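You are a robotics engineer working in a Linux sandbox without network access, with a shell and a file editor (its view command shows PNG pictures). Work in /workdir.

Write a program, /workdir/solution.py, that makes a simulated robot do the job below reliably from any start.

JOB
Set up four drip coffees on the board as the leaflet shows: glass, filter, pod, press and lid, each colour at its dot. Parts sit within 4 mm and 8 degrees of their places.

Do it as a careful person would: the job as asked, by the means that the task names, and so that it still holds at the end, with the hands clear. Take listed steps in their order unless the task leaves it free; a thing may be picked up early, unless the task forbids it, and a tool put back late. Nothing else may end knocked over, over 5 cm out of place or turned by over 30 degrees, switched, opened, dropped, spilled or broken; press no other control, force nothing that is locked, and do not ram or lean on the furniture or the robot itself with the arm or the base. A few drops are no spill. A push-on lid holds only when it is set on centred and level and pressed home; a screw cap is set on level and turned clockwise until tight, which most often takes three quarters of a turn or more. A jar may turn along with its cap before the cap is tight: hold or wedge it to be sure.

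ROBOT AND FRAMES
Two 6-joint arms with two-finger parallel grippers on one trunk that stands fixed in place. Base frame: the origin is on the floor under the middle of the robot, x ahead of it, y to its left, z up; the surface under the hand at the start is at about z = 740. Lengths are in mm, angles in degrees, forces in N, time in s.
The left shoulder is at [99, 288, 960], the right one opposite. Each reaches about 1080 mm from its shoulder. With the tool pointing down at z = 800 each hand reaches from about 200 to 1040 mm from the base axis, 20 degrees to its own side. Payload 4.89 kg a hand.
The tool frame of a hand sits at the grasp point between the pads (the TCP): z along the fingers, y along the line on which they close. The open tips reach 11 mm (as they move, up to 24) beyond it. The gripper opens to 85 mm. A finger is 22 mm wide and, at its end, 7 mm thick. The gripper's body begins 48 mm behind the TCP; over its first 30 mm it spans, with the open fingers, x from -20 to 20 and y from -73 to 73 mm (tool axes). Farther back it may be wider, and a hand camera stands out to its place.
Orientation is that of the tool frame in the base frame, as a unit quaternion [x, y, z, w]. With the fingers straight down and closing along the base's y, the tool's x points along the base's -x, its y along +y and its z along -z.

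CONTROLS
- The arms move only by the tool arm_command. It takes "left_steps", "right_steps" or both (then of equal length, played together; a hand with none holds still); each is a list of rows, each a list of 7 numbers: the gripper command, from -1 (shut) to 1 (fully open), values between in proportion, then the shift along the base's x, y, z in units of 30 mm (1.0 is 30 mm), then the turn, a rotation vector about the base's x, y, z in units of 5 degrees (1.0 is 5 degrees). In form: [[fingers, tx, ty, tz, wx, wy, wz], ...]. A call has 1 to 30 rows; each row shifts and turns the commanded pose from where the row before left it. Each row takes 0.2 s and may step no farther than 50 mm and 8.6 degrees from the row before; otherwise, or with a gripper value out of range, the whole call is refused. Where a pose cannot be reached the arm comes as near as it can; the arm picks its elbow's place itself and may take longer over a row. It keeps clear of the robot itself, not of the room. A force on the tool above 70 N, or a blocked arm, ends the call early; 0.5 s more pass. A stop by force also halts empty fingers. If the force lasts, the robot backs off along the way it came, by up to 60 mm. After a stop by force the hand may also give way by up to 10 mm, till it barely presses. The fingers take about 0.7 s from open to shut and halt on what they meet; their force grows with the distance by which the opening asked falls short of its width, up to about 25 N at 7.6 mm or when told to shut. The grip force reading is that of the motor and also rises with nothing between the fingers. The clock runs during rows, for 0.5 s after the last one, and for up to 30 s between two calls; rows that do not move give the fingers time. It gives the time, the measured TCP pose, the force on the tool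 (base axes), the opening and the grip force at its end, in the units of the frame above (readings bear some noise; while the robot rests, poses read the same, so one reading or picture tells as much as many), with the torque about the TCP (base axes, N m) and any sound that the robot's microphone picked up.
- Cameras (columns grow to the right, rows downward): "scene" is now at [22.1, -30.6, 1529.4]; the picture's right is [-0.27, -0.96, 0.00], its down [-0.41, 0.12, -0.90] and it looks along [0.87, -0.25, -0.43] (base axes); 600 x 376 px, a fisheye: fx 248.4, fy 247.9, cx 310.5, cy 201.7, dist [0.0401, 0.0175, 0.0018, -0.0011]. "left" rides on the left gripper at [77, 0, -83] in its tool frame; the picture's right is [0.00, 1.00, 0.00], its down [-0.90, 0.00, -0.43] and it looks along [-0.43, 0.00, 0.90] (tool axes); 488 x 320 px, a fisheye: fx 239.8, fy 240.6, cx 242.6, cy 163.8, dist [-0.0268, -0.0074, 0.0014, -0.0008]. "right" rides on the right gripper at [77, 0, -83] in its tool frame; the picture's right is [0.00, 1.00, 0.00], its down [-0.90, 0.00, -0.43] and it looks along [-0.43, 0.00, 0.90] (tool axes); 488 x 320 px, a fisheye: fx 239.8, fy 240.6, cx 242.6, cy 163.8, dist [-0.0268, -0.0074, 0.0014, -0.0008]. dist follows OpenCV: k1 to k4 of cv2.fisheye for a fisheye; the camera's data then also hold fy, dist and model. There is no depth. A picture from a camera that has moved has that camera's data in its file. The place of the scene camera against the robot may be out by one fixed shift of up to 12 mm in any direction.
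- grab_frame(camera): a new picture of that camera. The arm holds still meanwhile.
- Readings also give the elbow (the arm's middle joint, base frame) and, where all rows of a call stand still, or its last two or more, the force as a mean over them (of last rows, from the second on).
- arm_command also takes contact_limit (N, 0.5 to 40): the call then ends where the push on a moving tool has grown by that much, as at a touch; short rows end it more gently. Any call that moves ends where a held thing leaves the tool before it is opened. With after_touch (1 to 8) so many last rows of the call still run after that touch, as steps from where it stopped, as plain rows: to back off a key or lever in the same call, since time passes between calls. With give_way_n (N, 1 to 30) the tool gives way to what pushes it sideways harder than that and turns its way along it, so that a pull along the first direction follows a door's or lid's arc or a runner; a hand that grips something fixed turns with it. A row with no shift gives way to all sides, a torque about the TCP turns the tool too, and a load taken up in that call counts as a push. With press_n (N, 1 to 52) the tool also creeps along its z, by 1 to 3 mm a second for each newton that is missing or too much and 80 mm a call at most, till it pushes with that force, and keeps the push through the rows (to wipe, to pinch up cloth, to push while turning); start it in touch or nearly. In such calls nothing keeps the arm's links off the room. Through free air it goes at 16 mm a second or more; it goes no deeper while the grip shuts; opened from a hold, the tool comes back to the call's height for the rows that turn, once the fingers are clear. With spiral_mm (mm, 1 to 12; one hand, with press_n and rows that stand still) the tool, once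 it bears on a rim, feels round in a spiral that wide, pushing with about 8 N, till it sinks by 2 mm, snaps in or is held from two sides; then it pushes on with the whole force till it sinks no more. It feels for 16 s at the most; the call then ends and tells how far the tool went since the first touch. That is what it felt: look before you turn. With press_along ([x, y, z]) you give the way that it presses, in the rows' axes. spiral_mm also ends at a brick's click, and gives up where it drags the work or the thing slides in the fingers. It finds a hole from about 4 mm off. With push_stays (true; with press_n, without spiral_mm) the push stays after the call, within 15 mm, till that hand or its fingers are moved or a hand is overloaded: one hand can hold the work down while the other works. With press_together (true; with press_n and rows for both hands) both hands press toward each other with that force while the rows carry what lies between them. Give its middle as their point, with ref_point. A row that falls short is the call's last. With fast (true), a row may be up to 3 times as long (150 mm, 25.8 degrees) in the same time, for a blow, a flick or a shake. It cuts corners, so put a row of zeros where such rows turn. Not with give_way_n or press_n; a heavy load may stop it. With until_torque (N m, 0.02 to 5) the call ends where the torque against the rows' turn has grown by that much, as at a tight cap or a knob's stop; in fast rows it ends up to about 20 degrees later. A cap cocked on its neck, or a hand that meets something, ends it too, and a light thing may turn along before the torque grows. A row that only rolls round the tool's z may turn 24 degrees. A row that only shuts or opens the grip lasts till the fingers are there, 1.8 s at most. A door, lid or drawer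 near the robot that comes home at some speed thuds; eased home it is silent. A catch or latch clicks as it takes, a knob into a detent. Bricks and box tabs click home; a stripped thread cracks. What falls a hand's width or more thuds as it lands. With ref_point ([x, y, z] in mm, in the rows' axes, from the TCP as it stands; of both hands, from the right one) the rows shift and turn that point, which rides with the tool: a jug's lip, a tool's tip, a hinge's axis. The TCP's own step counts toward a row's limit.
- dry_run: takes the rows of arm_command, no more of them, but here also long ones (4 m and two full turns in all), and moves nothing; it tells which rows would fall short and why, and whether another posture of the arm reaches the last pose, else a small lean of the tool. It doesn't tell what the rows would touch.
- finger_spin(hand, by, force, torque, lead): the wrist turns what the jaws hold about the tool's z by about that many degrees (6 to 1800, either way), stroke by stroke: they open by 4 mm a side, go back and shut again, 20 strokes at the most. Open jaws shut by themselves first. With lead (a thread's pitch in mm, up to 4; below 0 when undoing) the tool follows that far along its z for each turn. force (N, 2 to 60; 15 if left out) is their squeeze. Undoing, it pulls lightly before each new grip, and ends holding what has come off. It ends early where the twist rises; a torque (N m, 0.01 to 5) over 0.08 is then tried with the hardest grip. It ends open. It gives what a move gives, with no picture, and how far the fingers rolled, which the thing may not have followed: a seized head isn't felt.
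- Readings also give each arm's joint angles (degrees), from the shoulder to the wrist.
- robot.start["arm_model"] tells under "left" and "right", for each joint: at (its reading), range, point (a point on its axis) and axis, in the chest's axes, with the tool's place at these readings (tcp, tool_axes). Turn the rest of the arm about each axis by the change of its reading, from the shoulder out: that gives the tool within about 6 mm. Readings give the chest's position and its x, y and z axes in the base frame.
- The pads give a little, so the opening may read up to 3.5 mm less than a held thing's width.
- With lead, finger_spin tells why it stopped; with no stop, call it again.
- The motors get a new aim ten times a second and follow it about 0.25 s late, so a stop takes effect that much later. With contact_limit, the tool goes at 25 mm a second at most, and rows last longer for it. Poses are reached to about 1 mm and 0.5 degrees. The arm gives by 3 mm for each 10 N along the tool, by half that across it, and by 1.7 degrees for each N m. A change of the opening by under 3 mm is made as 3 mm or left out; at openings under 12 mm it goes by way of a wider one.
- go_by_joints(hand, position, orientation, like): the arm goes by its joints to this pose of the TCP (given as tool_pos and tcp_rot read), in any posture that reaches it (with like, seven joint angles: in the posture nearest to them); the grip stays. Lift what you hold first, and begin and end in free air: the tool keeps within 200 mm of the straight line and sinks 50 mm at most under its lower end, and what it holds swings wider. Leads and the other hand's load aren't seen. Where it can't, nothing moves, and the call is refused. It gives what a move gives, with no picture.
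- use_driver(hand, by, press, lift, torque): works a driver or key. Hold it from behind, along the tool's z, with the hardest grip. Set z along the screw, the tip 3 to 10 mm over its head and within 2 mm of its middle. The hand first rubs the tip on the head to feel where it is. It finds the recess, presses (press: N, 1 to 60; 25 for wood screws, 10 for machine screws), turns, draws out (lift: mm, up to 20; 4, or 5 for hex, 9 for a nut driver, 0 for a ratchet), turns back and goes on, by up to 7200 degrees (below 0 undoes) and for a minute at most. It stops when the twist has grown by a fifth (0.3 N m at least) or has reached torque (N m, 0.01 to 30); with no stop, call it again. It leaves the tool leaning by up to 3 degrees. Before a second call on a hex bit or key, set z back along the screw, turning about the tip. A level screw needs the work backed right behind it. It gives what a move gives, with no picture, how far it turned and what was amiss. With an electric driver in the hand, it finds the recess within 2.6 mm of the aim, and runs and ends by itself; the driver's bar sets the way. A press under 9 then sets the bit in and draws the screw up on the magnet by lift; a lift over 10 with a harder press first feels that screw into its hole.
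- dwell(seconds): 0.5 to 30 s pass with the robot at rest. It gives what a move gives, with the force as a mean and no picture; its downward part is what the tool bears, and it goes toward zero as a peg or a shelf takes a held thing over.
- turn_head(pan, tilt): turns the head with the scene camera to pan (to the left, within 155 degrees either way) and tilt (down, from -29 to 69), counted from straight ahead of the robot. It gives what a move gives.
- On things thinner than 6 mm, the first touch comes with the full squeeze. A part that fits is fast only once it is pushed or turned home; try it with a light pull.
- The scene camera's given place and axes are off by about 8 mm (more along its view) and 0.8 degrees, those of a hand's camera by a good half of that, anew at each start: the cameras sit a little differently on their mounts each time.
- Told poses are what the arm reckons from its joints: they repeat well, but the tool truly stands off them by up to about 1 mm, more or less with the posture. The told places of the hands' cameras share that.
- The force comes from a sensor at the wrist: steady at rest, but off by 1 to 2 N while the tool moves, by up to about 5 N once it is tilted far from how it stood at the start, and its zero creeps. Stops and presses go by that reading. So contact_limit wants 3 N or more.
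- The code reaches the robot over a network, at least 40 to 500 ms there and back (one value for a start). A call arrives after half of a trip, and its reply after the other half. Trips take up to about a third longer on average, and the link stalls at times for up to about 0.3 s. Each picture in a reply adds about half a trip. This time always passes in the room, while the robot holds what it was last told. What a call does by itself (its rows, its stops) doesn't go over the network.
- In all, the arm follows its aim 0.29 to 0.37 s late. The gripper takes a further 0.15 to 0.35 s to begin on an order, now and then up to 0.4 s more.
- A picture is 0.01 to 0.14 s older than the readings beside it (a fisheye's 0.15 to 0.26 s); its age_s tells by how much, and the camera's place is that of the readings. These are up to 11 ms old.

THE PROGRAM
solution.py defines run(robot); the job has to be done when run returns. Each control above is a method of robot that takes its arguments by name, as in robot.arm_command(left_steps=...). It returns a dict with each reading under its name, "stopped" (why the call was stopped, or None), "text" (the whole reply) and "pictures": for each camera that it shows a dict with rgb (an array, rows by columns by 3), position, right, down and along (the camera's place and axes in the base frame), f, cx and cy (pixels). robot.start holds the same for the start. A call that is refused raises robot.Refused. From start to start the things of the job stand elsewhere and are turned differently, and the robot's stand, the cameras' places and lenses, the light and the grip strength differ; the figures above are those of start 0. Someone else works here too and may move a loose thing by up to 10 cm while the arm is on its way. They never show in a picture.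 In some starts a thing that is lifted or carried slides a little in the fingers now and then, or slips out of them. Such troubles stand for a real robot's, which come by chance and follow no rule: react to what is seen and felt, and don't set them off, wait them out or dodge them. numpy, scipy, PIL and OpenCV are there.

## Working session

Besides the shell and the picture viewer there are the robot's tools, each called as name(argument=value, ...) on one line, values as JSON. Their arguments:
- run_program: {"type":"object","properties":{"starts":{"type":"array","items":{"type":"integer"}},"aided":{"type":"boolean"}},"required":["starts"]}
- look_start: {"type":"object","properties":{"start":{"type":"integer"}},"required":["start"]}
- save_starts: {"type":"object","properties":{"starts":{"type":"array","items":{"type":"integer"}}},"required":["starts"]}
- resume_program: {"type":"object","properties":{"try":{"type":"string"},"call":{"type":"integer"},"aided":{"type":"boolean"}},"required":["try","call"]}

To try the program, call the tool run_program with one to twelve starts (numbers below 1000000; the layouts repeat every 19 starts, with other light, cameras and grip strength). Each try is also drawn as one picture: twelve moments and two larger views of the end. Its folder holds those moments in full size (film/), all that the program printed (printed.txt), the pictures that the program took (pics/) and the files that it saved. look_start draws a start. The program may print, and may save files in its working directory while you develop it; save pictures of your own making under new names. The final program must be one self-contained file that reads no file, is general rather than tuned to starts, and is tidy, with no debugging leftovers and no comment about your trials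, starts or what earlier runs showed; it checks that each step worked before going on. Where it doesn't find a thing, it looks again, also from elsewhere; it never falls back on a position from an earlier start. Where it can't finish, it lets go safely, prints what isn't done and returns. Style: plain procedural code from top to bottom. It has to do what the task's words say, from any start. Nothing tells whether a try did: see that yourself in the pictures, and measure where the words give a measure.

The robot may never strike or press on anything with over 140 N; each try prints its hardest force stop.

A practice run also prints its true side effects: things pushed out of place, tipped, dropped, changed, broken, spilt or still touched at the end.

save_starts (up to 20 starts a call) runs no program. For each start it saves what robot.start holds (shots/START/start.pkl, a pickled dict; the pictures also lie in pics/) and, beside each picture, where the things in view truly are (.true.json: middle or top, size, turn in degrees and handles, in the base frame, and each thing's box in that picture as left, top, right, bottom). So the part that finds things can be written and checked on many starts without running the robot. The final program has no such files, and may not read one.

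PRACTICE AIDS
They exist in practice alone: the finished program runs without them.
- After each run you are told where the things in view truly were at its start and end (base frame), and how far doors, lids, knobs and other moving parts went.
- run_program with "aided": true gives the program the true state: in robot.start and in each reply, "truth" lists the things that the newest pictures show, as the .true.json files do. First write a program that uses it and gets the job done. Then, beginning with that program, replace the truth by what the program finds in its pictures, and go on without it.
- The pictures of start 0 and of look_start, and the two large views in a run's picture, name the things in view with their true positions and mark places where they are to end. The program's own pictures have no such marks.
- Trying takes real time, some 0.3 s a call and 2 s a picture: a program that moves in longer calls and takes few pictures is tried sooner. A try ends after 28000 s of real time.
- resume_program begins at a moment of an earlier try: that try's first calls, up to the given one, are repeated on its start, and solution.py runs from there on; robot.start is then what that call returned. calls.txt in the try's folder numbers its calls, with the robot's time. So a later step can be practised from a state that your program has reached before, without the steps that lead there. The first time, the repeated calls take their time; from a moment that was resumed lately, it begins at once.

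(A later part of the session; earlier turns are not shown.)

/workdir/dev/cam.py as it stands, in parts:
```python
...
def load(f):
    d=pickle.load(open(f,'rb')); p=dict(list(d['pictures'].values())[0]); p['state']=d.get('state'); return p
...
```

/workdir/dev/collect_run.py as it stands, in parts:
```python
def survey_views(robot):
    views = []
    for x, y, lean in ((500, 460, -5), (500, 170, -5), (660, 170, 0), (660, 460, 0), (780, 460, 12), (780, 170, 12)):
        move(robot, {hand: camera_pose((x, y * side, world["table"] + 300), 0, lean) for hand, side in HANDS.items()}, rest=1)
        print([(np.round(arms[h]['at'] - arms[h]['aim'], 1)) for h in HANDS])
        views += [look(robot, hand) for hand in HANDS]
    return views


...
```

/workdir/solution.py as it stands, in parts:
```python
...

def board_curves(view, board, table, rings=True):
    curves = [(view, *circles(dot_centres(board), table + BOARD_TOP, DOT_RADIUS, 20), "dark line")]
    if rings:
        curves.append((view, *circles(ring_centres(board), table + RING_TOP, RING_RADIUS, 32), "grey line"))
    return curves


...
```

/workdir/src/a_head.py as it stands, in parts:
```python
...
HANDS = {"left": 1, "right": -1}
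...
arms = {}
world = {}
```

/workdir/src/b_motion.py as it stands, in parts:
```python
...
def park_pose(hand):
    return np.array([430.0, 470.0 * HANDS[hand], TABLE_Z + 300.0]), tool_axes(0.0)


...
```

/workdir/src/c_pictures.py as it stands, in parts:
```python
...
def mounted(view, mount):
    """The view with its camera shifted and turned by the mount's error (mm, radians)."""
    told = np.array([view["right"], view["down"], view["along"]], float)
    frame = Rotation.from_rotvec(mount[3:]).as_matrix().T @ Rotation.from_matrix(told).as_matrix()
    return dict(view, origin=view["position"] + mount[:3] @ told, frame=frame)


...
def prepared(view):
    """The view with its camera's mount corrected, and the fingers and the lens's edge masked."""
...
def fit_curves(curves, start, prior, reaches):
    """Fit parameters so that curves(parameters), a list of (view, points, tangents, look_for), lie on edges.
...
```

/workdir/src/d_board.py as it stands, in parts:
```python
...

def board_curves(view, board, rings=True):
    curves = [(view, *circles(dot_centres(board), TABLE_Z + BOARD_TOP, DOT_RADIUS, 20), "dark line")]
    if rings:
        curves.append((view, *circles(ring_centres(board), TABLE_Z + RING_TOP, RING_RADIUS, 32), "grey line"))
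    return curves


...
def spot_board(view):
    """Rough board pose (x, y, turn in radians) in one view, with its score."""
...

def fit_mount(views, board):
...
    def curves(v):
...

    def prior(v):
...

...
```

run_program(starts=[95,96,97,98,99,100,101,102,103,104], aided=true)

```text
start 95: the program ran to its end; ended at 47 s after 28 calls; force stops 0; side effects: none; picture: runs/006_start95/film.png
truly, at the start (base frame, mm): coffee glass middle [882.0, 275.0, 783.0], turned 144.0 degrees; drip filter middle [861.0, -234.0, 771.0], turned -81.0 degrees; coffee pod middle [843.0, 485.0, 749.0], turned -130.0 degrees; filter press middle [607.0, 85.0, 756.0], turned 148.0 degrees; filter lid middle [613.0, -355.0, 754.0], turned -68.0 degrees; coffee glass middle [870.0, -136.0, 783.0], turned -85.0 degrees; drip filter middle [721.0, 338.0, 771.0], turned -80.0 degrees; coffee pod middle [596.0, 392.0, 749.0], turned -109.0 degrees; filter press middle [604.0, 6.0, 756.0], turned -170.0 degrees; filter lid middle [709.0, -308.0, 754.0], turned 175.0 degrees; coffee glass middle [973.0, 445.0, 783.0], turned 47.0 degrees; drip filter middle [807.0, -346.0, 771.0], turned -96.0 degrees; coffee pod middle [578.0, 306.0, 749.0], turned 110.0 degrees; filter press middle [595.0, -61.0, 756.0], turned -90.0 degrees; filter lid middle [887.0, 72.0, 754.0], turned -180.0 degrees; coffee glass middle [971.0, -368.0, 783.0], turned -93.0 degrees
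truly, at the end (base frame, mm): coffee glass middle [882.0, 275.0, 783.0], turned 144.0 degrees; drip filter middle [861.0, -234.0, 771.0], turned -81.0 degrees; coffee pod middle [843.0, 485.0, 749.0], turned -130.0 degrees; filter press middle [607.0, 85.0, 756.0], turned 148.0 degrees; filter lid middle [613.0, -355.0, 754.0], turned -68.0 degrees; coffee glass middle [870.0, -136.0, 783.0], turned -85.0 degrees; drip filter middle [721.0, 338.0, 771.0], turned -80.0 degrees; coffee pod middle [596.0, 392.0, 749.0], turned -109.0 degrees; filter press middle [604.0, 6.0, 756.0], turned -170.0 degrees; filter lid middle [709.0, -308.0, 754.0], turned 175.0 degrees; coffee glass middle [973.0, 445.0, 783.0], turned 47.0 degrees; drip filter middle [807.0, -346.0, 771.0], turned -96.0 degrees; coffee pod middle [578.0, 306.0, 749.0], turned 110.0 degrees; filter press middle [595.0, -61.0, 756.0], turned -90.0 degrees; filter lid middle [887.0, 72.0, 754.0], turned -180.0 degrees; coffee glass middle [971.0, -368.0, 783.0], turned -93.0 degrees
[array([0. , 0. , 0.2]), array([-0.1, -0.1,  0.5])]
[array([-0.8,  0.2, -0. ]), array([-0.1,  0.4,  0.2])]
[array([ 0. ,  0.3, -0.2]), array([0.1, 0.1, 0.8])]
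[array([-0.3,  0.3,  0.3]), array([ 0.3, -0.9,  0.5])]
[array([-0.1,  0.2, -0.4]), array([ 0.3, -0.4, -0. ])]
[array([-0.4,  0.2,  0.1]), array([0.1, 0.3, 0.1])]
[(np.float32(0.6119509), array([748.39998779,  47.3999939 ,   0.        ])), (np.float32(0.38747695), array([759.1       ,  57.70001221,   0.        ])), (np.float32(0.89236957), array([747.80001221,  47.1000061 ,   0.        ])), (np.float32(0.76208353), array([753.39998779,  53.40002441,   0.        ]))]
[-0.29597417  0.1834575   0.5       ]
[ 0.54520906 -0.54551717  0.2       ]
[-0.29597417 -0.38346971 -0.3       ]
[ 0.14520906  1.14550496 -0.2       ]
free 743.4610733957345
left (array([7.52830197e+02, 4.94681089e+01, 8.45452832e-04]), np.float64(740.0001429307778), array([ 1.20404491e+00,  1.19814031e+00,  2.80306777e+00, -7.22312814e-03,
        2.73884151e-03, -6.14901904e-03]), np.float64(13.85))
free 739.4475663624601
right (array([ 7.53117858e+02,  4.97002238e+01, -1.72986563e-03]), np.float64(739.9999771778132), array([ 1.37576469e+00,  1.14540917e+00,  5.75910974e+00,  9.38805454e-03,
       -3.57646702e-03, -7.03560165e-03]), np.float64(14.0))

start 96: the program ran to its end; ended at 41 s after 28 calls; force stops 0; side effects: none; picture: runs/006_start96/film.png
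truly, at the start (base frame, mm): coffee glass middle [930.0, 212.0, 783.0], turned 148.0 degrees; drip filter middle [781.0, -294.0, 771.0], turned -68.0 degrees; coffee pod middle [730.0, 398.0, 749.0], turned 115.0 degrees; filter press middle [659.0, 48.0, 756.0], turned -96.0 degrees; filter lid middle [711.0, -413.0, 754.0], turned -64.0 degrees; coffee glass middle [921.0, -230.0, 783.0], turned -61.0 degrees; drip filter middle [744.0, 284.0, 771.0], turned -91.0 degrees; coffee pod middle [635.0, 321.0, 749.0], turned 81.0 degrees; filter press middle [641.0, -35.0, 756.0], turned -91.0 degrees; filter lid middle [655.0, -289.0, 754.0], turned -106.0 degrees; coffee glass middle [914.0, 438.0, 783.0], turned 16.0 degrees; drip filter middle [900.0, -478.0, 771.0], turned -118.0 degrees; coffee pod middle [651.0, 225.0, 749.0], turned 63.0 degrees; filter press middle [676.0, -114.0, 756.0], turned -66.0 degrees; filter lid middle [914.0, 83.0, 754.0], turned 133.0 degrees; coffee glass middle [979.0, -341.0, 783.0], turned -150.0 degrees
truly, at the end (base frame, mm): coffee glass middle [930.0, 212.0, 783.0], turned 148.0 degrees; drip filter middle [781.0, -294.0, 771.0], turned -68.0 degrees; coffee pod middle [730.0, 398.0, 749.0], turned 115.0 degrees; filter press middle [659.0, 48.0, 756.0], turned -96.0 degrees; filter lid middle [711.0, -413.0, 754.0], turned -64.0 degrees; coffee glass middle [921.0, -230.0, 783.0], turned -61.0 degrees; drip filter middle [744.0, 284.0, 771.0], turned -91.0 degrees; coffee pod middle [635.0, 321.0, 749.0], turned 81.0 degrees; filter press middle [641.0, -35.0, 756.0], turned -91.0 degrees; filter lid middle [655.0, -289.0, 754.0], turned -106.0 degrees; coffee glass middle [914.0, 438.0, 783.0], turned 16.0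 degrees; drip filter middle [900.0, -478.0, 771.0], turned -118.0 degrees; coffee pod middle [651.0, 225.0, 749.0], turned 63.0 degrees; filter press middle [676.0, -114.0, 756.0], turned -66.0 degrees; filter lid middle [914.0, 83.0, 754.0], turned 133.0 degrees; coffee glass middle [979.0, -341.0, 783.0], turned -150.0 degrees
[array([-0.3,  0.3, -0. ]), array([-0.4,  0.5,  0.6])]
[array([-0.2, -0.1,  0.4]), array([0.4, 0.3, 0.4])]
[array([0.2, 0.1, 0.3]), array([0.3, 0.1, 0.3])]
[array([-0.1,  0.2,  0.2]), array([0.3, 0.4, 0.4])]
[array([-0.3,  0. , -0.5]), array([0.3, 0.7, 0.5])]
[array([-0.3,  0.4,  0.1]), array([0.3, 0.5, 0.5])]
[(np.float32(0.43815565), array([8.08926586e+02, 4.08689377e+00, 1.74532925e-02])), (np.float32(0.2811951), array([ 8.00978350e+02, -1.92251862e+02,  3.49065850e-02])), (np.float32(0.8648785), array([8.09026561e+02, 4.58689377e+00, 1.74532925e-02])), (np.float32(0.48825136), array([805.89998779,  -8.79998779,   0.        ]))]
[ 0.24628957 -0.15950476  0.4       ]
[ 1.3874728  -0.98847943  0.4       ]
[-0.89895107  0.55833755  0.        ]
[0.24223216 0.88731221 0.4       ]
free 738.043651412688
left (array([ 8.03317080e+02, -1.37365522e-01, -1.09063910e-04]), np.float64(739.9999449378187), array([-1.28344066e+00, -1.31187199e+00, -3.98187050e+00,  7.72558604e-03,
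       -1.90222355e-03,  1.03752391e-02]), np.float64(13.65))
free 726.6552034120582
right (array([ 8.04047329e+02, -7.82708891e-01, -2.85705498e-03]), np.float64(726.6552034120582), array([-4.94759877e+00, -7.94145375e+00, -4.40482418e+00, -2.62117010e-03,
        2.24594049e-03,  2.15233651e-03]), np.float64(13.55))

start 97: the program ran to its end; ended at 41 s after 28 calls; force stops 0; side effects: none; picture: runs/006_start97/film.png
truly, at the start (base frame, mm): coffee glass middle [877.0, 301.0, 783.0], turned 127.0 degrees; drip filter middle [818.0, -249.0, 771.0], turned 105.0 degrees; coffee pod middle [582.0, 496.0, 749.0], turned -173.0 degrees; filter press middle [560.0, 126.0, 756.0], turned 93.0 degrees; filter lid middle [706.0, -245.0, 754.0], turned 58.0 degrees; coffee glass middle [849.0, -132.0, 783.0], turned -91.0 degrees; drip filter middle [738.0, 331.0, 771.0], turned -81.0 degrees; coffee pod middle [594.0, 375.0, 749.0], turned -88.0 degrees; filter press middle [536.0, 46.0, 756.0], turned -67.0 degrees; filter lid middle [592.0, -253.0, 754.0], turned -43.0 degrees; coffee glass middle [799.0, 438.0, 783.0], turned 123.0 degrees; drip filter middle [727.0, -407.0, 771.0], turned 16.0 degrees; coffee pod middle [585.0, 274.0, 749.0], turned -24.0 degrees; filter press middle [570.0, -79.0, 756.0], turned -119.0 degrees; filter lid middle [860.0, 126.0, 754.0], turned 69.0 degrees; coffee glass middle [925.0, -291.0, 783.0], turned 162.0 degrees
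truly, at the end (base frame, mm): coffee glass middle [877.0, 301.0, 783.0], turned 127.0 degrees; drip filter middle [818.0, -249.0, 771.0], turned 105.0 degrees; coffee pod middle [582.0, 496.0, 749.0], turned -173.0 degrees; filter press middle [560.0, 126.0, 756.0], turned 93.0 degrees; filter lid middle [706.0, -245.0, 754.0], turned 58.0 degrees; coffee glass middle [849.0, -132.0, 783.0], turned -91.0 degrees; drip filter middle [738.0, 331.0, 771.0], turned -81.0 degrees; coffee pod middle [594.0, 375.0, 749.0], turned -88.0 degrees; filter press middle [536.0, 46.0, 756.0], turned -67.0 degrees; filter lid middle [592.0, -253.0, 754.0], turned -43.0 degrees; coffee glass middle [799.0, 438.0, 783.0], turned 123.0 degrees; drip filter middle [727.0, -407.0, 771.0], turned 16.0 degrees; coffee pod middle [585.0, 274.0, 749.0], turned -24.0 degrees; filter press middle [570.0, -79.0, 756.0], turned -119.0 degrees; filter lid middle [860.0, 126.0, 754.0], turned 69.0 degrees; coffee glass middle [925.0, -291.0, 783.0], turned 162.0 degrees
[array([-0.5, -0.1, -0.1]), array([-0.3, -0.6, -0.3])]
[array([0.1, 0.1, 0.7]), array([-0.6, -0.7,  0.2])]
[array([0.4, 0.5, 0.2]), array([ 0.1, -0.9, -0.3])]
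[array([ 0.1, -0.2,  0.4]), array([-0.4, -0.8,  0. ])]
[array([0. , 0.2, 0.7]), array([-0.4, -0.3, -0.2])]
[array([0.2, 0.8, 0.8]), array([ 0.1, -0.2,  0.3])]
[(np.float32(0.784276), array([697.39998779,  55.        ,   0.        ])), (np.float32(0.736602), array([699.19997559,  44.70001221,   0.        ])), (np.float32(0.8375424), array([699.80001221,  55.20001221,   0.        ])), (np.float32(0.7573428), array([702.00002441,  44.29998779,   0.        ]))]
[-0.19597417 -0.2165486   1.        ]
[ 0.84520906 -0.64552327  1.        ]
[-0.79597417 -0.78347581  0.        ]
[ 0.74520906 -0.25450114 -0.6       ]
free 734.0272269392825
left (array([7.03131468e+02, 5.09634245e+01, 6.19779397e-04]), np.float64(734.0272269392825), array([-8.26004440e-01,  1.22245785e-01,  3.83095397e+00, -7.01871383e-03,
       -3.91125441e-03, -8.73942212e-04]), np.float64(15.0))
free 742.0208232342319
right (array([7.02613915e+02, 5.04520032e+01, 5.02409656e-04]), np.float64(740.0001192219736), array([ 2.68844142e+00,  1.39444184e+00, -2.00039846e+00, -2.21835275e-03,
        3.48790305e-03,  4.68875548e-03]), np.float64(14.55))

start 98: the program ran to its end; ended at 40 s after 28 calls; force stops 0; side effects: none; picture: runs/006_start98/film.png
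truly, at the start (base frame, mm): coffee glass middle [796.0, 233.0, 783.0], turned 178.0 degrees; drip filter middle [686.0, -436.0, 771.0], turned -28.0 degrees; coffee pod middle [515.0, 296.0, 749.0], turned -18.0 degrees; filter press middle [562.0, -44.0, 756.0], turned 127.0 degrees; filter lid middle [533.0, -509.0, 754.0], turned 98.0 degrees; coffee glass middle [954.0, -372.0, 783.0], turned 17.0 degrees; drip filter middle [675.0, 191.0, 771.0], turned 170.0 degrees; coffee pod middle [586.0, 179.0, 749.0], turned -95.0 degrees; filter press middle [536.0, -133.0, 756.0], turned 6.0 degrees; filter lid middle [575.0, -394.0, 754.0], turned -75.0 degrees; coffee glass middle [912.0, 234.0, 783.0], turned -143.0 degrees; drip filter middle [699.0, -593.0, 771.0], turned -173.0 degrees; coffee pod middle [507.0, 145.0, 749.0], turned 169.0 degrees; filter press middle [533.0, -211.0, 756.0], turned 98.0 degrees; filter lid middle [833.0, -119.0, 754.0], turned -75.0 degrees; coffee glass middle [875.0, -532.0, 783.0], turned -40.0 degrees
truly, at the end (base frame, mm): coffee glass middle [796.0, 233.0, 783.0], turned 178.0 degrees; drip filter middle [686.0, -436.0, 771.0], turned -28.0 degrees; coffee pod middle [515.0, 296.0, 749.0], turned -18.0 degrees; filter press middle [562.0, -44.0, 756.0], turned 127.0 degrees; filter lid middle [533.0, -509.0, 754.0], turned 98.0 degrees; coffee glass middle [954.0, -372.0, 783.0], turned 17.0 degrees; drip filter middle [675.0, 191.0, 771.0], turned 170.0 degrees; coffee pod middle [586.0, 179.0, 749.0], turned -95.0 degrees; filter press middle [536.0, -133.0, 756.0], turned 6.0 degrees; filter lid middle [575.0, -394.0, 754.0], turned -75.0 degrees; coffee glass middle [912.0, 234.0, 783.0], turned -143.0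 degrees; drip filter middle [699.0, -593.0, 771.0], turned -173.0 degrees; coffee pod middle [507.0, 145.0, 749.0], turned 169.0 degrees; filter press middle [533.0, -211.0, 756.0], turned 98.0 degrees; filter lid middle [833.0, -119.0, 754.0], turned -75.0 degrees; coffee glass middle [875.0, -532.0, 783.0], turned -40.0 degrees
[array([0.4, 0.2, 0.1]), array([0.6, 0. , 0.3])]
[array([0.3, 0.3, 0.3]), array([ 0.1,  0.1, -0. ])]
[array([0. , 0.3, 0.8]), array([ 0.6, -0.2, -0.2])]
[array([0.4, 1. , 0.6]), array([ 0.4, -0.1,  0.7])]
[array([0.9, 0.3, 0.4]), array([ 0.3,  0.3, -0.1])]
[array([0.1, 0.3, 0.7]), array([0.2, 0.2, 0.1])]
[(np.float32(0.6980657), array([ 7.04936909e+02, -9.97982048e+01,  1.74532925e-02])), (np.float32(0.67300916), array([695.89998779, -94.59997559,   0.        ])), (np.float32(0.6717628), array([ 705.39998779, -102.6000061 ,    0.        ])), (np.float32(0.847759), array([698.00002441, -94.59997559,   0.        ]))]
[-0.09598637  0.48343919  0.1       ]
[ 1.64519686 -0.44553548  0.7       ]
[-0.69598637 -0.08348802  0.2       ]
[0.24519686 1.04548665 0.4       ]
free 742.0157662294524
left (array([ 7.03190297e+02, -9.98117070e+01, -6.35749713e-04]), np.float64(740.0001182266934), array([ 7.87204893e-01, -6.12344490e-01, -1.66001230e+00,  1.20303963e-04,
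        2.65222509e-03,  6.09987370e-03]), np.float64(13.55))
free 741.9877192740188
right (array([ 7.03529743e+02, -9.93316027e+01, -7.26506684e-04]), np.float64(740.0001724832719), array([-4.90919121e+00,  4.19896068e+00, -1.15691429e+00, -5.29465039e-03,
       -2.30408603e-03,  5.89434404e-03]), np.float64(14.4))

start 99: the program ran to its end; ended at 44 s after 28 calls; force stops 0; side effects: none; picture: runs/006_start99/film.png
truly, at the start (base frame, mm): coffee glass middle [895.0, 237.0, 783.0], turned -54.0 degrees; drip filter middle [586.0, -298.0, 771.0], turned 4.0 degrees; coffee pod middle [494.0, 463.0, 749.0], turned -129.0 degrees; filter press middle [480.0, 55.0, 756.0], turned -76.0 degrees; filter lid middle [545.0, -508.0, 754.0], turned 42.0 degrees; coffee glass middle [836.0, -194.0, 783.0], turned -99.0 degrees; drip filter middle [675.0, 286.0, 771.0], turned -163.0 degrees; coffee pod middle [537.0, 326.0, 749.0], turned -1.0 degrees; filter press middle [534.0, -27.0, 756.0], turned -70.0 degrees; filter lid middle [481.0, -312.0, 754.0], turned 76.0 degrees; coffee glass middle [829.0, 435.0, 783.0], turned 79.0 degrees; drip filter middle [654.0, -436.0, 771.0], turned -19.0 degrees; coffee pod middle [491.0, 251.0, 749.0], turned -101.0 degrees; filter press middle [513.0, -120.0, 756.0], turned -87.0 degrees; filter lid middle [829.0, 127.0, 754.0], turned 91.0 degrees; coffee glass middle [816.0, -367.0, 783.0], turned 13.0 degrees
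truly, at the end (base frame, mm): coffee glass middle [895.0, 237.0, 783.0], turned -54.0 degrees; drip filter middle [586.0, -298.0, 771.0], turned 4.0 degrees; coffee pod middle [494.0, 463.0, 749.0], turned -129.0 degrees; filter press middle [480.0, 55.0, 756.0], turned -76.0 degrees; filter lid middle [545.0, -508.0, 754.0], turned 42.0 degrees; coffee glass middle [836.0, -194.0, 783.0], turned -99.0 degrees; drip filter middle [675.0, 286.0, 771.0], turned -163.0 degrees; coffee pod middle [537.0, 326.0, 749.0], turned -1.0 degrees; filter press middle [534.0, -27.0, 756.0], turned -70.0 degrees; filter lid middle [481.0, -312.0, 754.0], turned 76.0 degrees; coffee glass middle [829.0, 435.0, 783.0], turned 79.0 degrees; drip filter middle [654.0, -436.0, 771.0], turned -19.0 degrees; coffee pod middle [491.0, 251.0, 749.0], turned -101.0 degrees; filter press middle [513.0, -120.0, 756.0], turned -87.0 degrees; filter lid middle [829.0, 127.0, 754.0], turned 91.0 degrees; coffee glass middle [816.0, -367.0, 783.0], turned 13.0 degrees
[array([ 0.1, -0.4, -0. ]), array([ 0.3,  0. , -0.1])]
[array([-0.3,  0.2,  0.4]), array([ 0.5,  0. , -0. ])]
[array([ 0.4,  0. , -0.2]), array([0.4, 0.1, 0. ])]
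[array([-0.2,  0.3,  0.1]), array([0.2, 0.2, 0.2])]
[array([ 0.2, -0.1, -0.1]), array([ 0.6, -0.1, -0. ])]
[array([ 0.4, -0.1,  0.3]), array([0.4, 0.3, 0.2])]
[(np.float32(0.8137704), array([653.19997559,   5.29998779,   0.        ])), (np.float32(0.8232949), array([651.69997559,  -2.90002441,   0.        ])), (np.float32(0.7832239), array([656.00002441,   5.6000061 ,   0.        ])), (np.float32(0.73407876), array([654.1,  -3. ,   0. ]))]
[-0.29593755  1.38348802  0.3       ]
[ 0.74524568 -0.24548665  0.5       ]
[ 0.10406245  0.81656081 -0.2       ]
[ 0.94524568  0.84553548 -0.2       ]
free 740.3114099728585
left (array([ 6.53782380e+02, -4.78433962e-01,  1.47011129e-03]), np.float64(740.0000335432085), array([-1.62034499e+00,  1.50522428e+00, -2.51660642e+00,  2.89704002e-03,
       -3.57415183e-03, -1.86670380e-03]), np.float64(14.65))
free 738.9758094612157
right (array([ 6.53217497e+02,  1.53763547e-01, -7.58523302e-04]), np.float64(739.9998841341787), array([-0.7970276 , -1.21442214, -0.46423536, -0.00235308,  0.00946477,
        0.00598409]), np.float64(14.2))

start 100: the program ran to its end; ended at 51 s after 28 calls; force stops 0; side effects: none; picture: runs/006_start100/film.png
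truly, at the start (base frame, mm): coffee glass middle [798.0, 138.0, 783.0], turned 82.0 degrees; drip filter middle [633.0, -422.0, 771.0], turned -107.0 degrees; coffee pod middle [610.0, 396.0, 749.0], turned -57.0 degrees; filter press middle [488.0, -36.0, 756.0], turned -104.0 degrees; filter lid middle [479.0, -497.0, 754.0], turned -85.0 degrees; coffee glass middle [831.0, -364.0, 783.0], turned -11.0 degrees; drip filter middle [664.0, 194.0, 771.0], turned -69.0 degrees; coffee pod middle [550.0, 280.0, 749.0], turned -22.0 degrees; filter press middle [472.0, -122.0, 756.0], turned -94.0 degrees; filter lid middle [503.0, -387.0, 754.0], turned -39.0 degrees; coffee glass middle [927.0, 285.0, 783.0], turned -149.0 degrees; drip filter middle [727.0, -615.0, 771.0], turned 165.0 degrees; coffee pod middle [485.0, 139.0, 749.0], turned -72.0 degrees; filter press middle [519.0, -200.0, 756.0], turned 113.0 degrees; filter lid middle [801.0, 8.0, 754.0], turned -87.0 degrees; coffee glass middle [970.0, -466.0, 783.0], turned -58.0 degrees
truly, at the end (base frame, mm): coffee glass middle [798.0, 138.0, 783.0], turned 82.0 degrees; drip filter middle [633.0, -422.0, 771.0], turned -107.0 degrees; coffee pod middle [610.0, 396.0, 749.0], turned -57.0 degrees; filter press middle [488.0, -36.0, 756.0], turned -104.0 degrees; filter lid middle [479.0, -497.0, 754.0], turned -85.0 degrees; coffee glass middle [831.0, -364.0, 783.0], turned -11.0 degrees; drip filter middle [664.0, 194.0, 771.0], turned -69.0 degrees; coffee pod middle [550.0, 280.0, 749.0], turned -22.0 degrees; filter press middle [472.0, -122.0, 756.0], turned -94.0 degrees; filter lid middle [503.0, -387.0, 754.0], turned -39.0 degrees; coffee glass middle [927.0, 285.0, 783.0], turned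 -149.0 degrees; drip filter middle [727.0, -615.0, 771.0], turned 165.0 degrees; coffee pod middle [485.0, 139.0, 749.0], turned -72.0 degrees; filter press middle [519.0, -200.0, 756.0], turned 113.0 degrees; filter lid middle [801.0, 8.0, 754.0], turned -87.0 degrees; coffee glass middle [970.0, -466.0, 783.0], turned -58.0 degrees
[array([0. , 0.7, 0.1]), array([ 0.1, -0.1, -0.6])]
[array([0. , 0.5, 0.2]), array([ 0.2,  0.1, -0.2])]
[array([ 0. ,  0.8, -0.1]), array([ 0.9,  0.4, -0.5])]
[array([-0.4,  1. , -0.2]), array([0.4, 0.3, 0.4])]
[array([ 0. ,  0.4, -0.2]), array([ 0.7,  0.1, -0.5])]
[array([-0.2,  0.4,  0.4]), array([-0.4,  0.4, -0.6])]
[(np.float32(0.66561097), array([ 6.54247221e+02, -9.16832728e+01,  1.74532925e-02])), (np.float32(0.8178496), array([ 659.69997559, -104.90002441,    0.        ])), (np.float32(0.50606084), array([657.30001221, -94.29998779,   0.        ])), (np.float32(0.8574991), array([ 659.80001221, -106.        ,    0.        ]))]
[0.60402583 0.2834636  0.2       ]
[1.44520906 0.15448893 0.5       ]
[ 0.70402583 -0.5834636   0.1       ]
[0.74520906 0.34551107 0.6       ]
free 735.9188472778918
left (array([ 6.53614858e+02, -1.00375711e+02,  8.34526237e-04]), np.float64(735.9188472778918), array([ 4.59333730e-02,  9.50568042e-01, -5.39692419e+00,  1.69651130e-03,
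       -2.49003877e-03,  8.14996102e-03]), np.float64(13.7))
free 742.1529077317659
right (array([ 6.53184557e+02, -1.00825002e+02, -1.16556343e-04]), np.float64(740.0003309777194), array([ 3.23645387e+00, -4.78100148e+00, -1.91613063e+00,  2.53345916e-03,
        3.24937517e-03,  2.55173203e-03]), np.float64(14.8))

start 101: the program ran to its end; ended at 45 s after 28 calls; force stops 0; side effects: none; picture: runs/006_start101/film.png
truly, at the start (base frame, mm): coffee glass middle [766.0, 181.0, 783.0], turned 178.0 degrees; drip filter middle [710.0, -413.0, 771.0], turned 172.0 degrees; coffee pod middle [511.0, 380.0, 749.0], turned -89.0 degrees; filter press middle [500.0, 11.0, 756.0], turned -5.0 degrees; filter lid middle [601.0, -369.0, 754.0], turned -20.0 degrees; coffee glass middle [799.0, -296.0, 783.0], turned -30.0 degrees; drip filter middle [621.0, 224.0, 771.0], turned -92.0 degrees; coffee pod middle [496.0, 263.0, 749.0], turned -118.0 degrees; filter press middle [490.0, -81.0, 756.0], turned 17.0 degrees; filter lid middle [504.0, -390.0, 754.0], turned -91.0 degrees; coffee glass middle [841.0, 265.0, 783.0], turned -77.0 degrees; drip filter middle [663.0, -553.0, 771.0], turned -81.0 degrees; coffee pod middle [535.0, 168.0, 749.0], turned -86.0 degrees; filter press middle [510.0, -158.0, 756.0], turned -86.0 degrees; filter lid middle [790.0, 47.0, 754.0], turned 113.0 degrees; coffee glass middle [927.0, -401.0, 783.0], turned -145.0 degrees
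truly, at the end (base frame, mm): coffee glass middle [766.0, 181.0, 783.0], turned 178.0 degrees; drip filter middle [710.0, -413.0, 771.0], turned 172.0 degrees; coffee pod middle [511.0, 380.0, 749.0], turned -89.0 degrees; filter press middle [500.0, 11.0, 756.0], turned -5.0 degrees; filter lid middle [601.0, -369.0, 754.0], turned -20.0 degrees; coffee glass middle [799.0, -296.0, 783.0], turned -30.0 degrees; drip filter middle [621.0, 224.0, 771.0], turned -92.0 degrees; coffee pod middle [496.0, 263.0, 749.0], turned -118.0 degrees; filter press middle [490.0, -81.0, 756.0], turned 17.0 degrees; filter lid middle [504.0, -390.0, 754.0], turned -91.0 degrees; coffee glass middle [841.0, 265.0, 783.0], turned -77.0 degrees; drip filter middle [663.0, -553.0, 771.0], turned -81.0 degrees; coffee pod middle [535.0, 168.0, 749.0], turned -86.0 degrees; filter press middle [510.0, -158.0, 756.0], turned -86.0 degrees; filter lid middle [790.0, 47.0, 754.0], turned 113.0 degrees; coffee glass middle [927.0, -401.0, 783.0], turned -145.0 degrees
[array([-0.3,  0.1,  0.2]), array([-0.3,  0.1,  0.2])]
[array([-0.2, -0.4,  0.2]), array([-0.1,  0.3,  0.6])]
[array([0.2, 0.5, 0.2]), array([ 0.2, -0.2,  0.5])]
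[array([-0.3, -0.1,  0.1]), array([-0.2,  0.1,  0.7])]
[array([ 0.1,  0. , -0. ]), array([0.2, 0.8, 0.7])]
[array([-0.3, -0.2,  0.7]), array([-0.2,  0.5,  0.2])]
[(np.float32(0.8286709), array([657.50002441, -50.8999939 ,   0.        ])), (np.float32(0.8080989), array([655.89998779, -50.5       ,   0.        ])), (np.float32(0.6828377), array([659.69997559, -48.6000061 ,   0.        ])), (np.float32(0.81925374), array([655.19997559, -50.79998779,   0.        ]))]
[ 0.20401363 -0.1165425   0.8       ]
[ 1.04519686 -0.04551717  0.4       ]
[-0.69598637  0.91653029  0.3       ]
[0.24519686 1.04550496 0.2       ]
free 739.68652798997
left (array([ 6.53980441e+02, -4.99600607e+01,  5.56491708e-04]), np.float64(739.999969365868), array([-6.06628405e-01, -3.11741906e+00, -1.78698528e+00,  4.58766276e-03,
        2.24116578e-03, -7.01121110e-04]), np.float64(14.0))
free 737.0282911344348
right (array([ 6.53203004e+02, -4.97683400e+01, -2.24965452e-04]), np.float64(739.9996184430017), array([ 2.13950964e+00, -8.18345100e-01,  5.44987484e-01,  2.18785243e-03,
        8.28195153e-04, -1.22554981e-03]), np.float64(14.75))

start 102: the program ran to its end; ended at 40 s after 28 calls; force stops 0; side effects: none; picture: runs/006_start102/film.png
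truly, at the start (base frame, mm): coffee glass middle [783.0, 125.0, 783.0], turned 146.0 degrees; drip filter middle [693.0, -325.0, 771.0], turned -93.0 degrees; coffee pod middle [506.0, 391.0, 749.0], turned 160.0 degrees; filter press middle [510.0, 3.0, 756.0], turned -101.0 degrees; filter lid middle [482.0, -426.0, 754.0], turned -159.0 degrees; coffee glass middle [793.0, -289.0, 783.0], turned 151.0 degrees; drip filter middle [730.0, 232.0, 771.0], turned -97.0 degrees; coffee pod middle [486.0, 299.0, 749.0], turned -68.0 degrees; filter press middle [528.0, -84.0, 756.0], turned 44.0 degrees; filter lid middle [494.0, -325.0, 754.0], turned -94.0 degrees; coffee glass middle [728.0, 442.0, 783.0], turned -152.0 degrees; drip filter middle [673.0, -475.0, 771.0], turned -108.0 degrees; coffee pod middle [505.0, 164.0, 749.0], turned 28.0 degrees; filter press middle [496.0, -168.0, 756.0], turned -94.0 degrees; filter lid middle [808.0, -31.0, 754.0], turned 118.0 degrees; coffee glass middle [780.0, -543.0, 783.0], turned -154.0 degrees
truly, at the end (base frame, mm): coffee glass middle [783.0, 125.0, 783.0], turned 146.0 degrees; drip filter middle [693.0, -325.0, 771.0], turned -93.0 degrees; coffee pod middle [506.0, 391.0, 749.0], turned 160.0 degrees; filter press middle [510.0, 3.0, 756.0], turned -101.0 degrees; filter lid middle [482.0, -426.0, 754.0], turned -159.0 degrees; coffee glass middle [793.0, -289.0, 783.0], turned 151.0 degrees; drip filter middle [730.0, 232.0, 771.0], turned -97.0 degrees; coffee pod middle [486.0, 299.0, 749.0], turned -68.0 degrees; filter press middle [528.0, -84.0, 756.0], turned 44.0 degrees; filter lid middle [494.0, -325.0, 754.0], turned -94.0 degrees; coffee glass middle [728.0, 442.0, 783.0], turned -152.0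 degrees; drip filter middle [673.0, -475.0, 771.0], turned -108.0 degrees; coffee pod middle [505.0, 164.0, 749.0], turned 28.0 degrees; filter press middle [496.0, -168.0, 756.0], turned -94.0 degrees; filter lid middle [808.0, -31.0, 754.0], turned 118.0 degrees; coffee glass middle [780.0, -543.0, 783.0], turned -154.0 degrees
[array([ 0. ,  0.7, -0. ]), array([0.3, 0.8, 0.1])]
[array([-0.1,  0.3, -0.1]), array([0.2, 0.5, 0.7])]
[array([-0.5,  0.8, -0.3]), array([ 0.6,  0.7, -0.2])]
[array([-0.3,  0.5,  0.1]), array([0.2, 0.4, 0.7])]
[array([-0.2,  0.5, -0.2]), array([0.6, 0.3, 0.1])]
[array([-0.2,  0.1, -0.1]), array([0.4, 0.4, 0.3])]
[(np.float32(0.81616), array([647.19997559, -53.20001221,   0.        ])), (np.float32(0.82569706), array([653.50002441, -52.29998779,   0.        ])), (np.float32(0.6442583), array([649.1      , -51.1000061,   0.       ])), (np.float32(0.80494344), array([652.00002441, -51.79998779,   0.        ]))]
[ 0.30401363  0.8834514  -0.1       ]
[0.74519686 0.55447673 0.2       ]
[-0.59598637  1.31652419  0.4       ]
[0.84519686 1.54549886 0.2       ]
free 743.1823420419041
left (array([ 6.52408292e+02, -4.97776254e+01, -6.79656976e-04]), np.float64(740.0002308731936), array([ 2.31799266e+00,  5.57019834e+00,  3.47502172e+00,  8.23019061e-03,
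       -1.62523269e-03, -2.95509044e-03]), np.float64(13.9))
free 740.2299271488641
right (array([ 6.52079799e+02, -4.99534034e+01,  1.61956207e-03]), np.float64(740.000027625866), array([ 3.18556268e+00, -6.45654687e-01,  1.79146264e+00,  9.40301250e-04,
        3.41721259e-03, -4.29975282e-03]), np.float64(14.6))

start 103: the program ran to its end; ended at 44 s after 28 calls; force stops 0; side effects: none; picture: runs/006_start103/film.png
truly, at the start (base frame, mm): coffee glass middle [811.0, 174.0, 783.0], turned 116.0 degrees; drip filter middle [661.0, -272.0, 771.0], turned -7.0 degrees; coffee pod middle [505.0, 441.0, 749.0], turned -73.0 degrees; filter press middle [503.0, 76.0, 756.0], turned -74.0 degrees; filter lid middle [507.0, -408.0, 754.0], turned -96.0 degrees; coffee glass middle [786.0, -288.0, 783.0], turned 114.0 degrees; drip filter middle [627.0, 272.0, 771.0], turned -81.0 degrees; coffee pod middle [525.0, 321.0, 749.0], turned 129.0 degrees; filter press middle [495.0, -19.0, 756.0], turned 65.0 degrees; filter lid middle [512.0, -304.0, 754.0], turned -72.0 degrees; coffee glass middle [799.0, 342.0, 783.0], turned -11.0 degrees; drip filter middle [648.0, -402.0, 771.0], turned 19.0 degrees; coffee pod middle [526.0, 243.0, 749.0], turned -92.0 degrees; filter press middle [532.0, -117.0, 756.0], turned -96.0 degrees; filter lid middle [795.0, -25.0, 754.0], turned 153.0 degrees; coffee glass middle [800.0, -419.0, 783.0], turned 175.0 degrees
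truly, at the end (base frame, mm): coffee glass middle [811.0, 174.0, 783.0], turned 116.0 degrees; drip filter middle [661.0, -272.0, 771.0], turned -7.0 degrees; coffee pod middle [505.0, 441.0, 749.0], turned -73.0 degrees; filter press middle [503.0, 76.0, 756.0], turned -74.0 degrees; filter lid middle [507.0, -408.0, 754.0], turned -96.0 degrees; coffee glass middle [786.0, -288.0, 783.0], turned 114.0 degrees; drip filter middle [627.0, 272.0, 771.0], turned -81.0 degrees; coffee pod middle [525.0, 321.0, 749.0], turned 129.0 degrees; filter press middle [495.0, -19.0, 756.0], turned 65.0 degrees; filter lid middle [512.0, -304.0, 754.0], turned -72.0 degrees; coffee glass middle [799.0, 342.0, 783.0], turned -11.0 degrees; drip filter middle [648.0, -402.0, 771.0], turned 19.0 degrees; coffee pod middle [526.0, 243.0, 749.0], turned -92.0 degrees; filter press middle [532.0, -117.0, 756.0], turned -96.0 degrees; filter lid middle [795.0, -25.0, 754.0], turned 153.0 degrees; coffee glass middle [800.0, -419.0, 783.0], turned 175.0 degrees
[array([-0.3,  0.3, -0.1]), array([ 0.2,  0. , -0.1])]
[array([0.4, 0.1, 0.3]), array([0.4, 0.2, 0.5])]
[array([0.3, 0.6, 0. ]), array([0.5, 0. , 0.5])]
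[array([0.2, 0.4, 0.1]), array([0.6, 0.6, 0.6])]
[array([-0.1,  0.1,  0.1]), array([0.2, 0.1, 0.3])]
[array([ 0.1, -0.1, -0. ]), array([0.5, 0.9, 0.5])]
[(np.float32(0.78398526), array([653.69997559,   4.8999939 ,   0.        ])), (np.float32(0.7291585), array([649.80001221,  -8.        ,   0.        ])), (np.float32(0.7190979), array([657.69997559,   5.79998779,   0.        ])), (np.float32(0.7323698), array([655.80001221,  -8.40002441,   0.        ]))]
[0.20406245 0.38346971 0.2       ]
[0.84524568 0.05449504 0.3       ]
[-0.39593755  0.8165425   0.3       ]
[0.64524568 1.14551717 0.3       ]
free 738.3102960892745
left (array([6.52863090e+02, 3.62281481e-02, 2.04949777e-04]), np.float64(739.9998570840748), array([-0.35860457,  0.8054491 , -4.45348033,  0.00765707, -0.00526617,
       -0.00709791]), np.float64(14.75))
free 740.828725598741
right (array([ 6.52880428e+02,  5.91944190e-02, -9.47159485e-04]), np.float64(740.0000993877801), array([ 5.82703576e+00,  2.04494446e+00, -7.46915683e+00, -1.91590017e-03,
       -1.41926114e-03, -3.68635326e-03]), np.float64(14.55))

start 104: the program ran to its end; ended at 43 s after 28 calls; force stops 0; side effects: none; picture: runs/006_start104/film.png
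truly, at the start (base frame, mm): coffee glass middle [903.0, 148.0, 783.0], turned 36.0 degrees; drip filter middle [744.0, -356.0, 771.0], turned 91.0 degrees; coffee pod middle [638.0, 426.0, 749.0], turned 22.0 degrees; filter press middle [613.0, 14.0, 756.0], turned 134.0 degrees; filter lid middle [727.0, -456.0, 754.0], turned -124.0 degrees; coffee glass middle [913.0, -300.0, 783.0], turned -33.0 degrees; drip filter middle [765.0, 285.0, 771.0], turned -53.0 degrees; coffee pod middle [639.0, 301.0, 749.0], turned 1.0 degrees; filter press middle [639.0, -153.0, 756.0], turned -92.0 degrees; filter lid middle [627.0, -362.0, 754.0], turned -89.0 degrees; coffee glass middle [912.0, 362.0, 783.0], turned -48.0 degrees; drip filter middle [601.0, -562.0, 771.0], turned -71.0 degrees; coffee pod middle [607.0, 232.0, 749.0], turned -170.0 degrees; filter press middle [560.0, -150.0, 756.0], turned 17.0 degrees; filter lid middle [889.0, 22.0, 754.0], turned 144.0 degrees; coffee glass middle [845.0, -397.0, 783.0], turned -16.0 degrees
truly, at the end (base frame, mm): coffee glass middle [903.0, 148.0, 783.0], turned 36.0 degrees; drip filter middle [744.0, -356.0, 771.0], turned 91.0 degrees; coffee pod middle [638.0, 426.0, 749.0], turned 22.0 degrees; filter press middle [613.0, 14.0, 756.0], turned 134.0 degrees; filter lid middle [727.0, -456.0, 754.0], turned -124.0 degrees; coffee glass middle [913.0, -300.0, 783.0], turned -33.0 degrees; drip filter middle [765.0, 285.0, 771.0], turned -53.0 degrees; coffee pod middle [639.0, 301.0, 749.0], turned 1.0 degrees; filter press middle [639.0, -153.0, 756.0], turned -92.0 degrees; filter lid middle [627.0, -362.0, 754.0], turned -89.0 degrees; coffee glass middle [912.0, 362.0, 783.0], turned -48.0 degrees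; drip filter middle [601.0, -562.0, 771.0], turned -71.0 degrees; coffee pod middle [607.0, 232.0, 749.0], turned -170.0 degrees; filter press middle [560.0, -150.0, 756.0], turned 17.0 degrees; filter lid middle [889.0, 22.0, 754.0], turned 144.0 degrees; coffee glass middle [845.0, -397.0, 783.0], turned -16.0 degrees
[array([-0.6,  0.4, -0.5]), array([ 0.1, -0.3,  0.3])]
[array([-1.1,  0. , -0.3]), array([0. , 0. , 0.2])]
[array([-0.4,  0.8, -0.1]), array([ 0.3, -0.1,  0.5])]
[array([-0.4,  0.4, -0.4]), array([ 0.3, -0.1,  0.5])]
[array([-0.3, -0.2, -0.4]), array([0.6, 0. , 0.4])]
[array([-0.5,  0.7, -0. ]), array([ 0.4, -0.1,  0.4])]
[(np.float32(0.5357539), array([750.50002441, -43.        ,   0.        ])), (np.float32(0.5683477), array([753.19997559, -47.20001221,   0.        ])), (np.float32(0.81954443), array([751.50002441, -46.        ,   0.        ])), (np.float32(0.8110261), array([756.19997559, -48.70001221,   0.        ]))]
[-0.69598637  0.9834636  -0.3       ]
[0.44519686 0.55448893 0.        ]
[ 0.20401363 -0.6834636   0.5       ]
[ 1.64519686 -0.25448893  0.6       ]
free 740.1872512569036
left (array([ 7.53803839e+02, -4.94749451e+01, -1.06687868e-03]), np.float64(740.0000037975618), array([-4.95752695e+00,  1.86325472e+00,  6.24520482e-01, -6.47498342e-03,
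        2.92170693e-04,  6.97423767e-03]), np.float64(13.55))
free 742.447645098722
right (array([ 7.52373973e+02, -4.96542205e+01, -1.16385468e-03]), np.float64(740.0001115351845), array([-4.81737273e+00, -4.58296838e-01, -6.10506218e+00,  7.76720667e-03,
        5.90852460e-03,  1.15358016e-03]), np.float64(14.0))
```

```bash
cd /workdir; ls runs
```

```text
002_start1
004_start0
005_start0
006_start100
006_start101
006_start102
006_start103
006_start104
006_start95
006_start96
006_start97
006_start98
006_start99
```

```bash
cd /workdir; python3 - <<'E'
s=open('src/d_board.py').read()
i=s.index('def fit_mount')
s=s[:i]+'''def fit_mount(views, board):
    """Fit one camera's mount error and the board's pose; also gives how many dots were seen in all."""
    def curves(v):
        return [curve for view in views for curve in board_curves(mounted(view, v[3:]), v[:3])]

    def prior(v):
        return np.concatenate([v[3:6] / 10.0, v[6:] / 0.02])

    values, hits = fit_curves(curves, [*board, 0, 0, 0, 0, 0, 0], prior, (9, 7, 5, 3, 2, 2))
    return values[:3], values[3:], sum(h.sum() for h in hits[::2]) / 20.0
'''
s=s.replace('board_curves(view, board, table, rings=True)','board_curves(view, board, rings=True)').replace('table + ','TABLE_Z + ').replace('world["table"]','TABLE_Z')
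open('src/d_board.py','w').write(s)
s=open('src/b_motion.py').read().replace('world["table"]','TABLE_Z');open('src/b_motion.py','w').write(s)
E
cat > dev/common.py <<'E'
import glob,pickle,time,sys,os,json
for f in sorted(glob.glob('/workdir/src/*.py')): exec(compile(open(f).read(),f,'exec'))
def load_survey(d):
    D=pickle.load(open(d+'/survey.pkl','rb'))
    for h in HANDS: arms[h]={'mount':np.zeros(6)}
    if not os.path.exists(d+'/cal.pkl'):
        V=[prepared(v) for v in D['views']];X=[prepared(v) for v in D['extra']]
        b=max((spot_board(v) for v in V[2:6]),key=lambda s:s[0])[1]
        pickle.dump({h:fit_mount([v for v in V[2:6]+X if v['hand']==h],b) for h in HANDS},open(d+'/cal.pkl','wb'))
    C=pickle.load(open(d+'/cal.pkl','rb'))
    for h in HANDS: arms[h]['mount']=C[h][1]
    world['board']=(C['left'][0]+C['right'][0])/2
    return [prepared(v) for v in D['views']],[prepared(v) for v in D['extra']],D['truth']
E
python3 - <<'E'
exec(open('dev/common.py').read())
for d in sorted(glob.glob('runs/006_*')):
    V,X,T=load_survey(d); print(d,np.round(world['board'],3))
V,X,T=load_survey('runs/006_start96')
o=[v['rgb'][...,::-1] for v in V+X]
cv2.imwrite('view/a.png',np.vstack([np.hstack(o[i:i+4]) for i in range(0,16,4)]))
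E
```

```text
runs/006_start100 [ 653.391 -100.595    0.   ]
runs/006_start101 [653.592 -49.864   0.   ]
runs/006_start102 [652.244 -49.865   0.   ]
runs/006_start103 [ 6.52872e+02  4.80000e-02 -0.00000e+00]
runs/006_start104 [ 7.53089e+02 -4.95650e+01 -1.00000e-03]
runs/006_start95 [752.974  49.584  -0.   ]
runs/006_start96 [ 8.03685e+02 -4.65000e-01 -1.00000e-03]
runs/006_start97 [702.861  50.706   0.   ]
runs/006_start98 [ 7.0336e+02 -9.9572e+01 -1.0000e-03]
runs/006_start99 [ 6.535e+02 -1.620e-01  0.000e+00]
```

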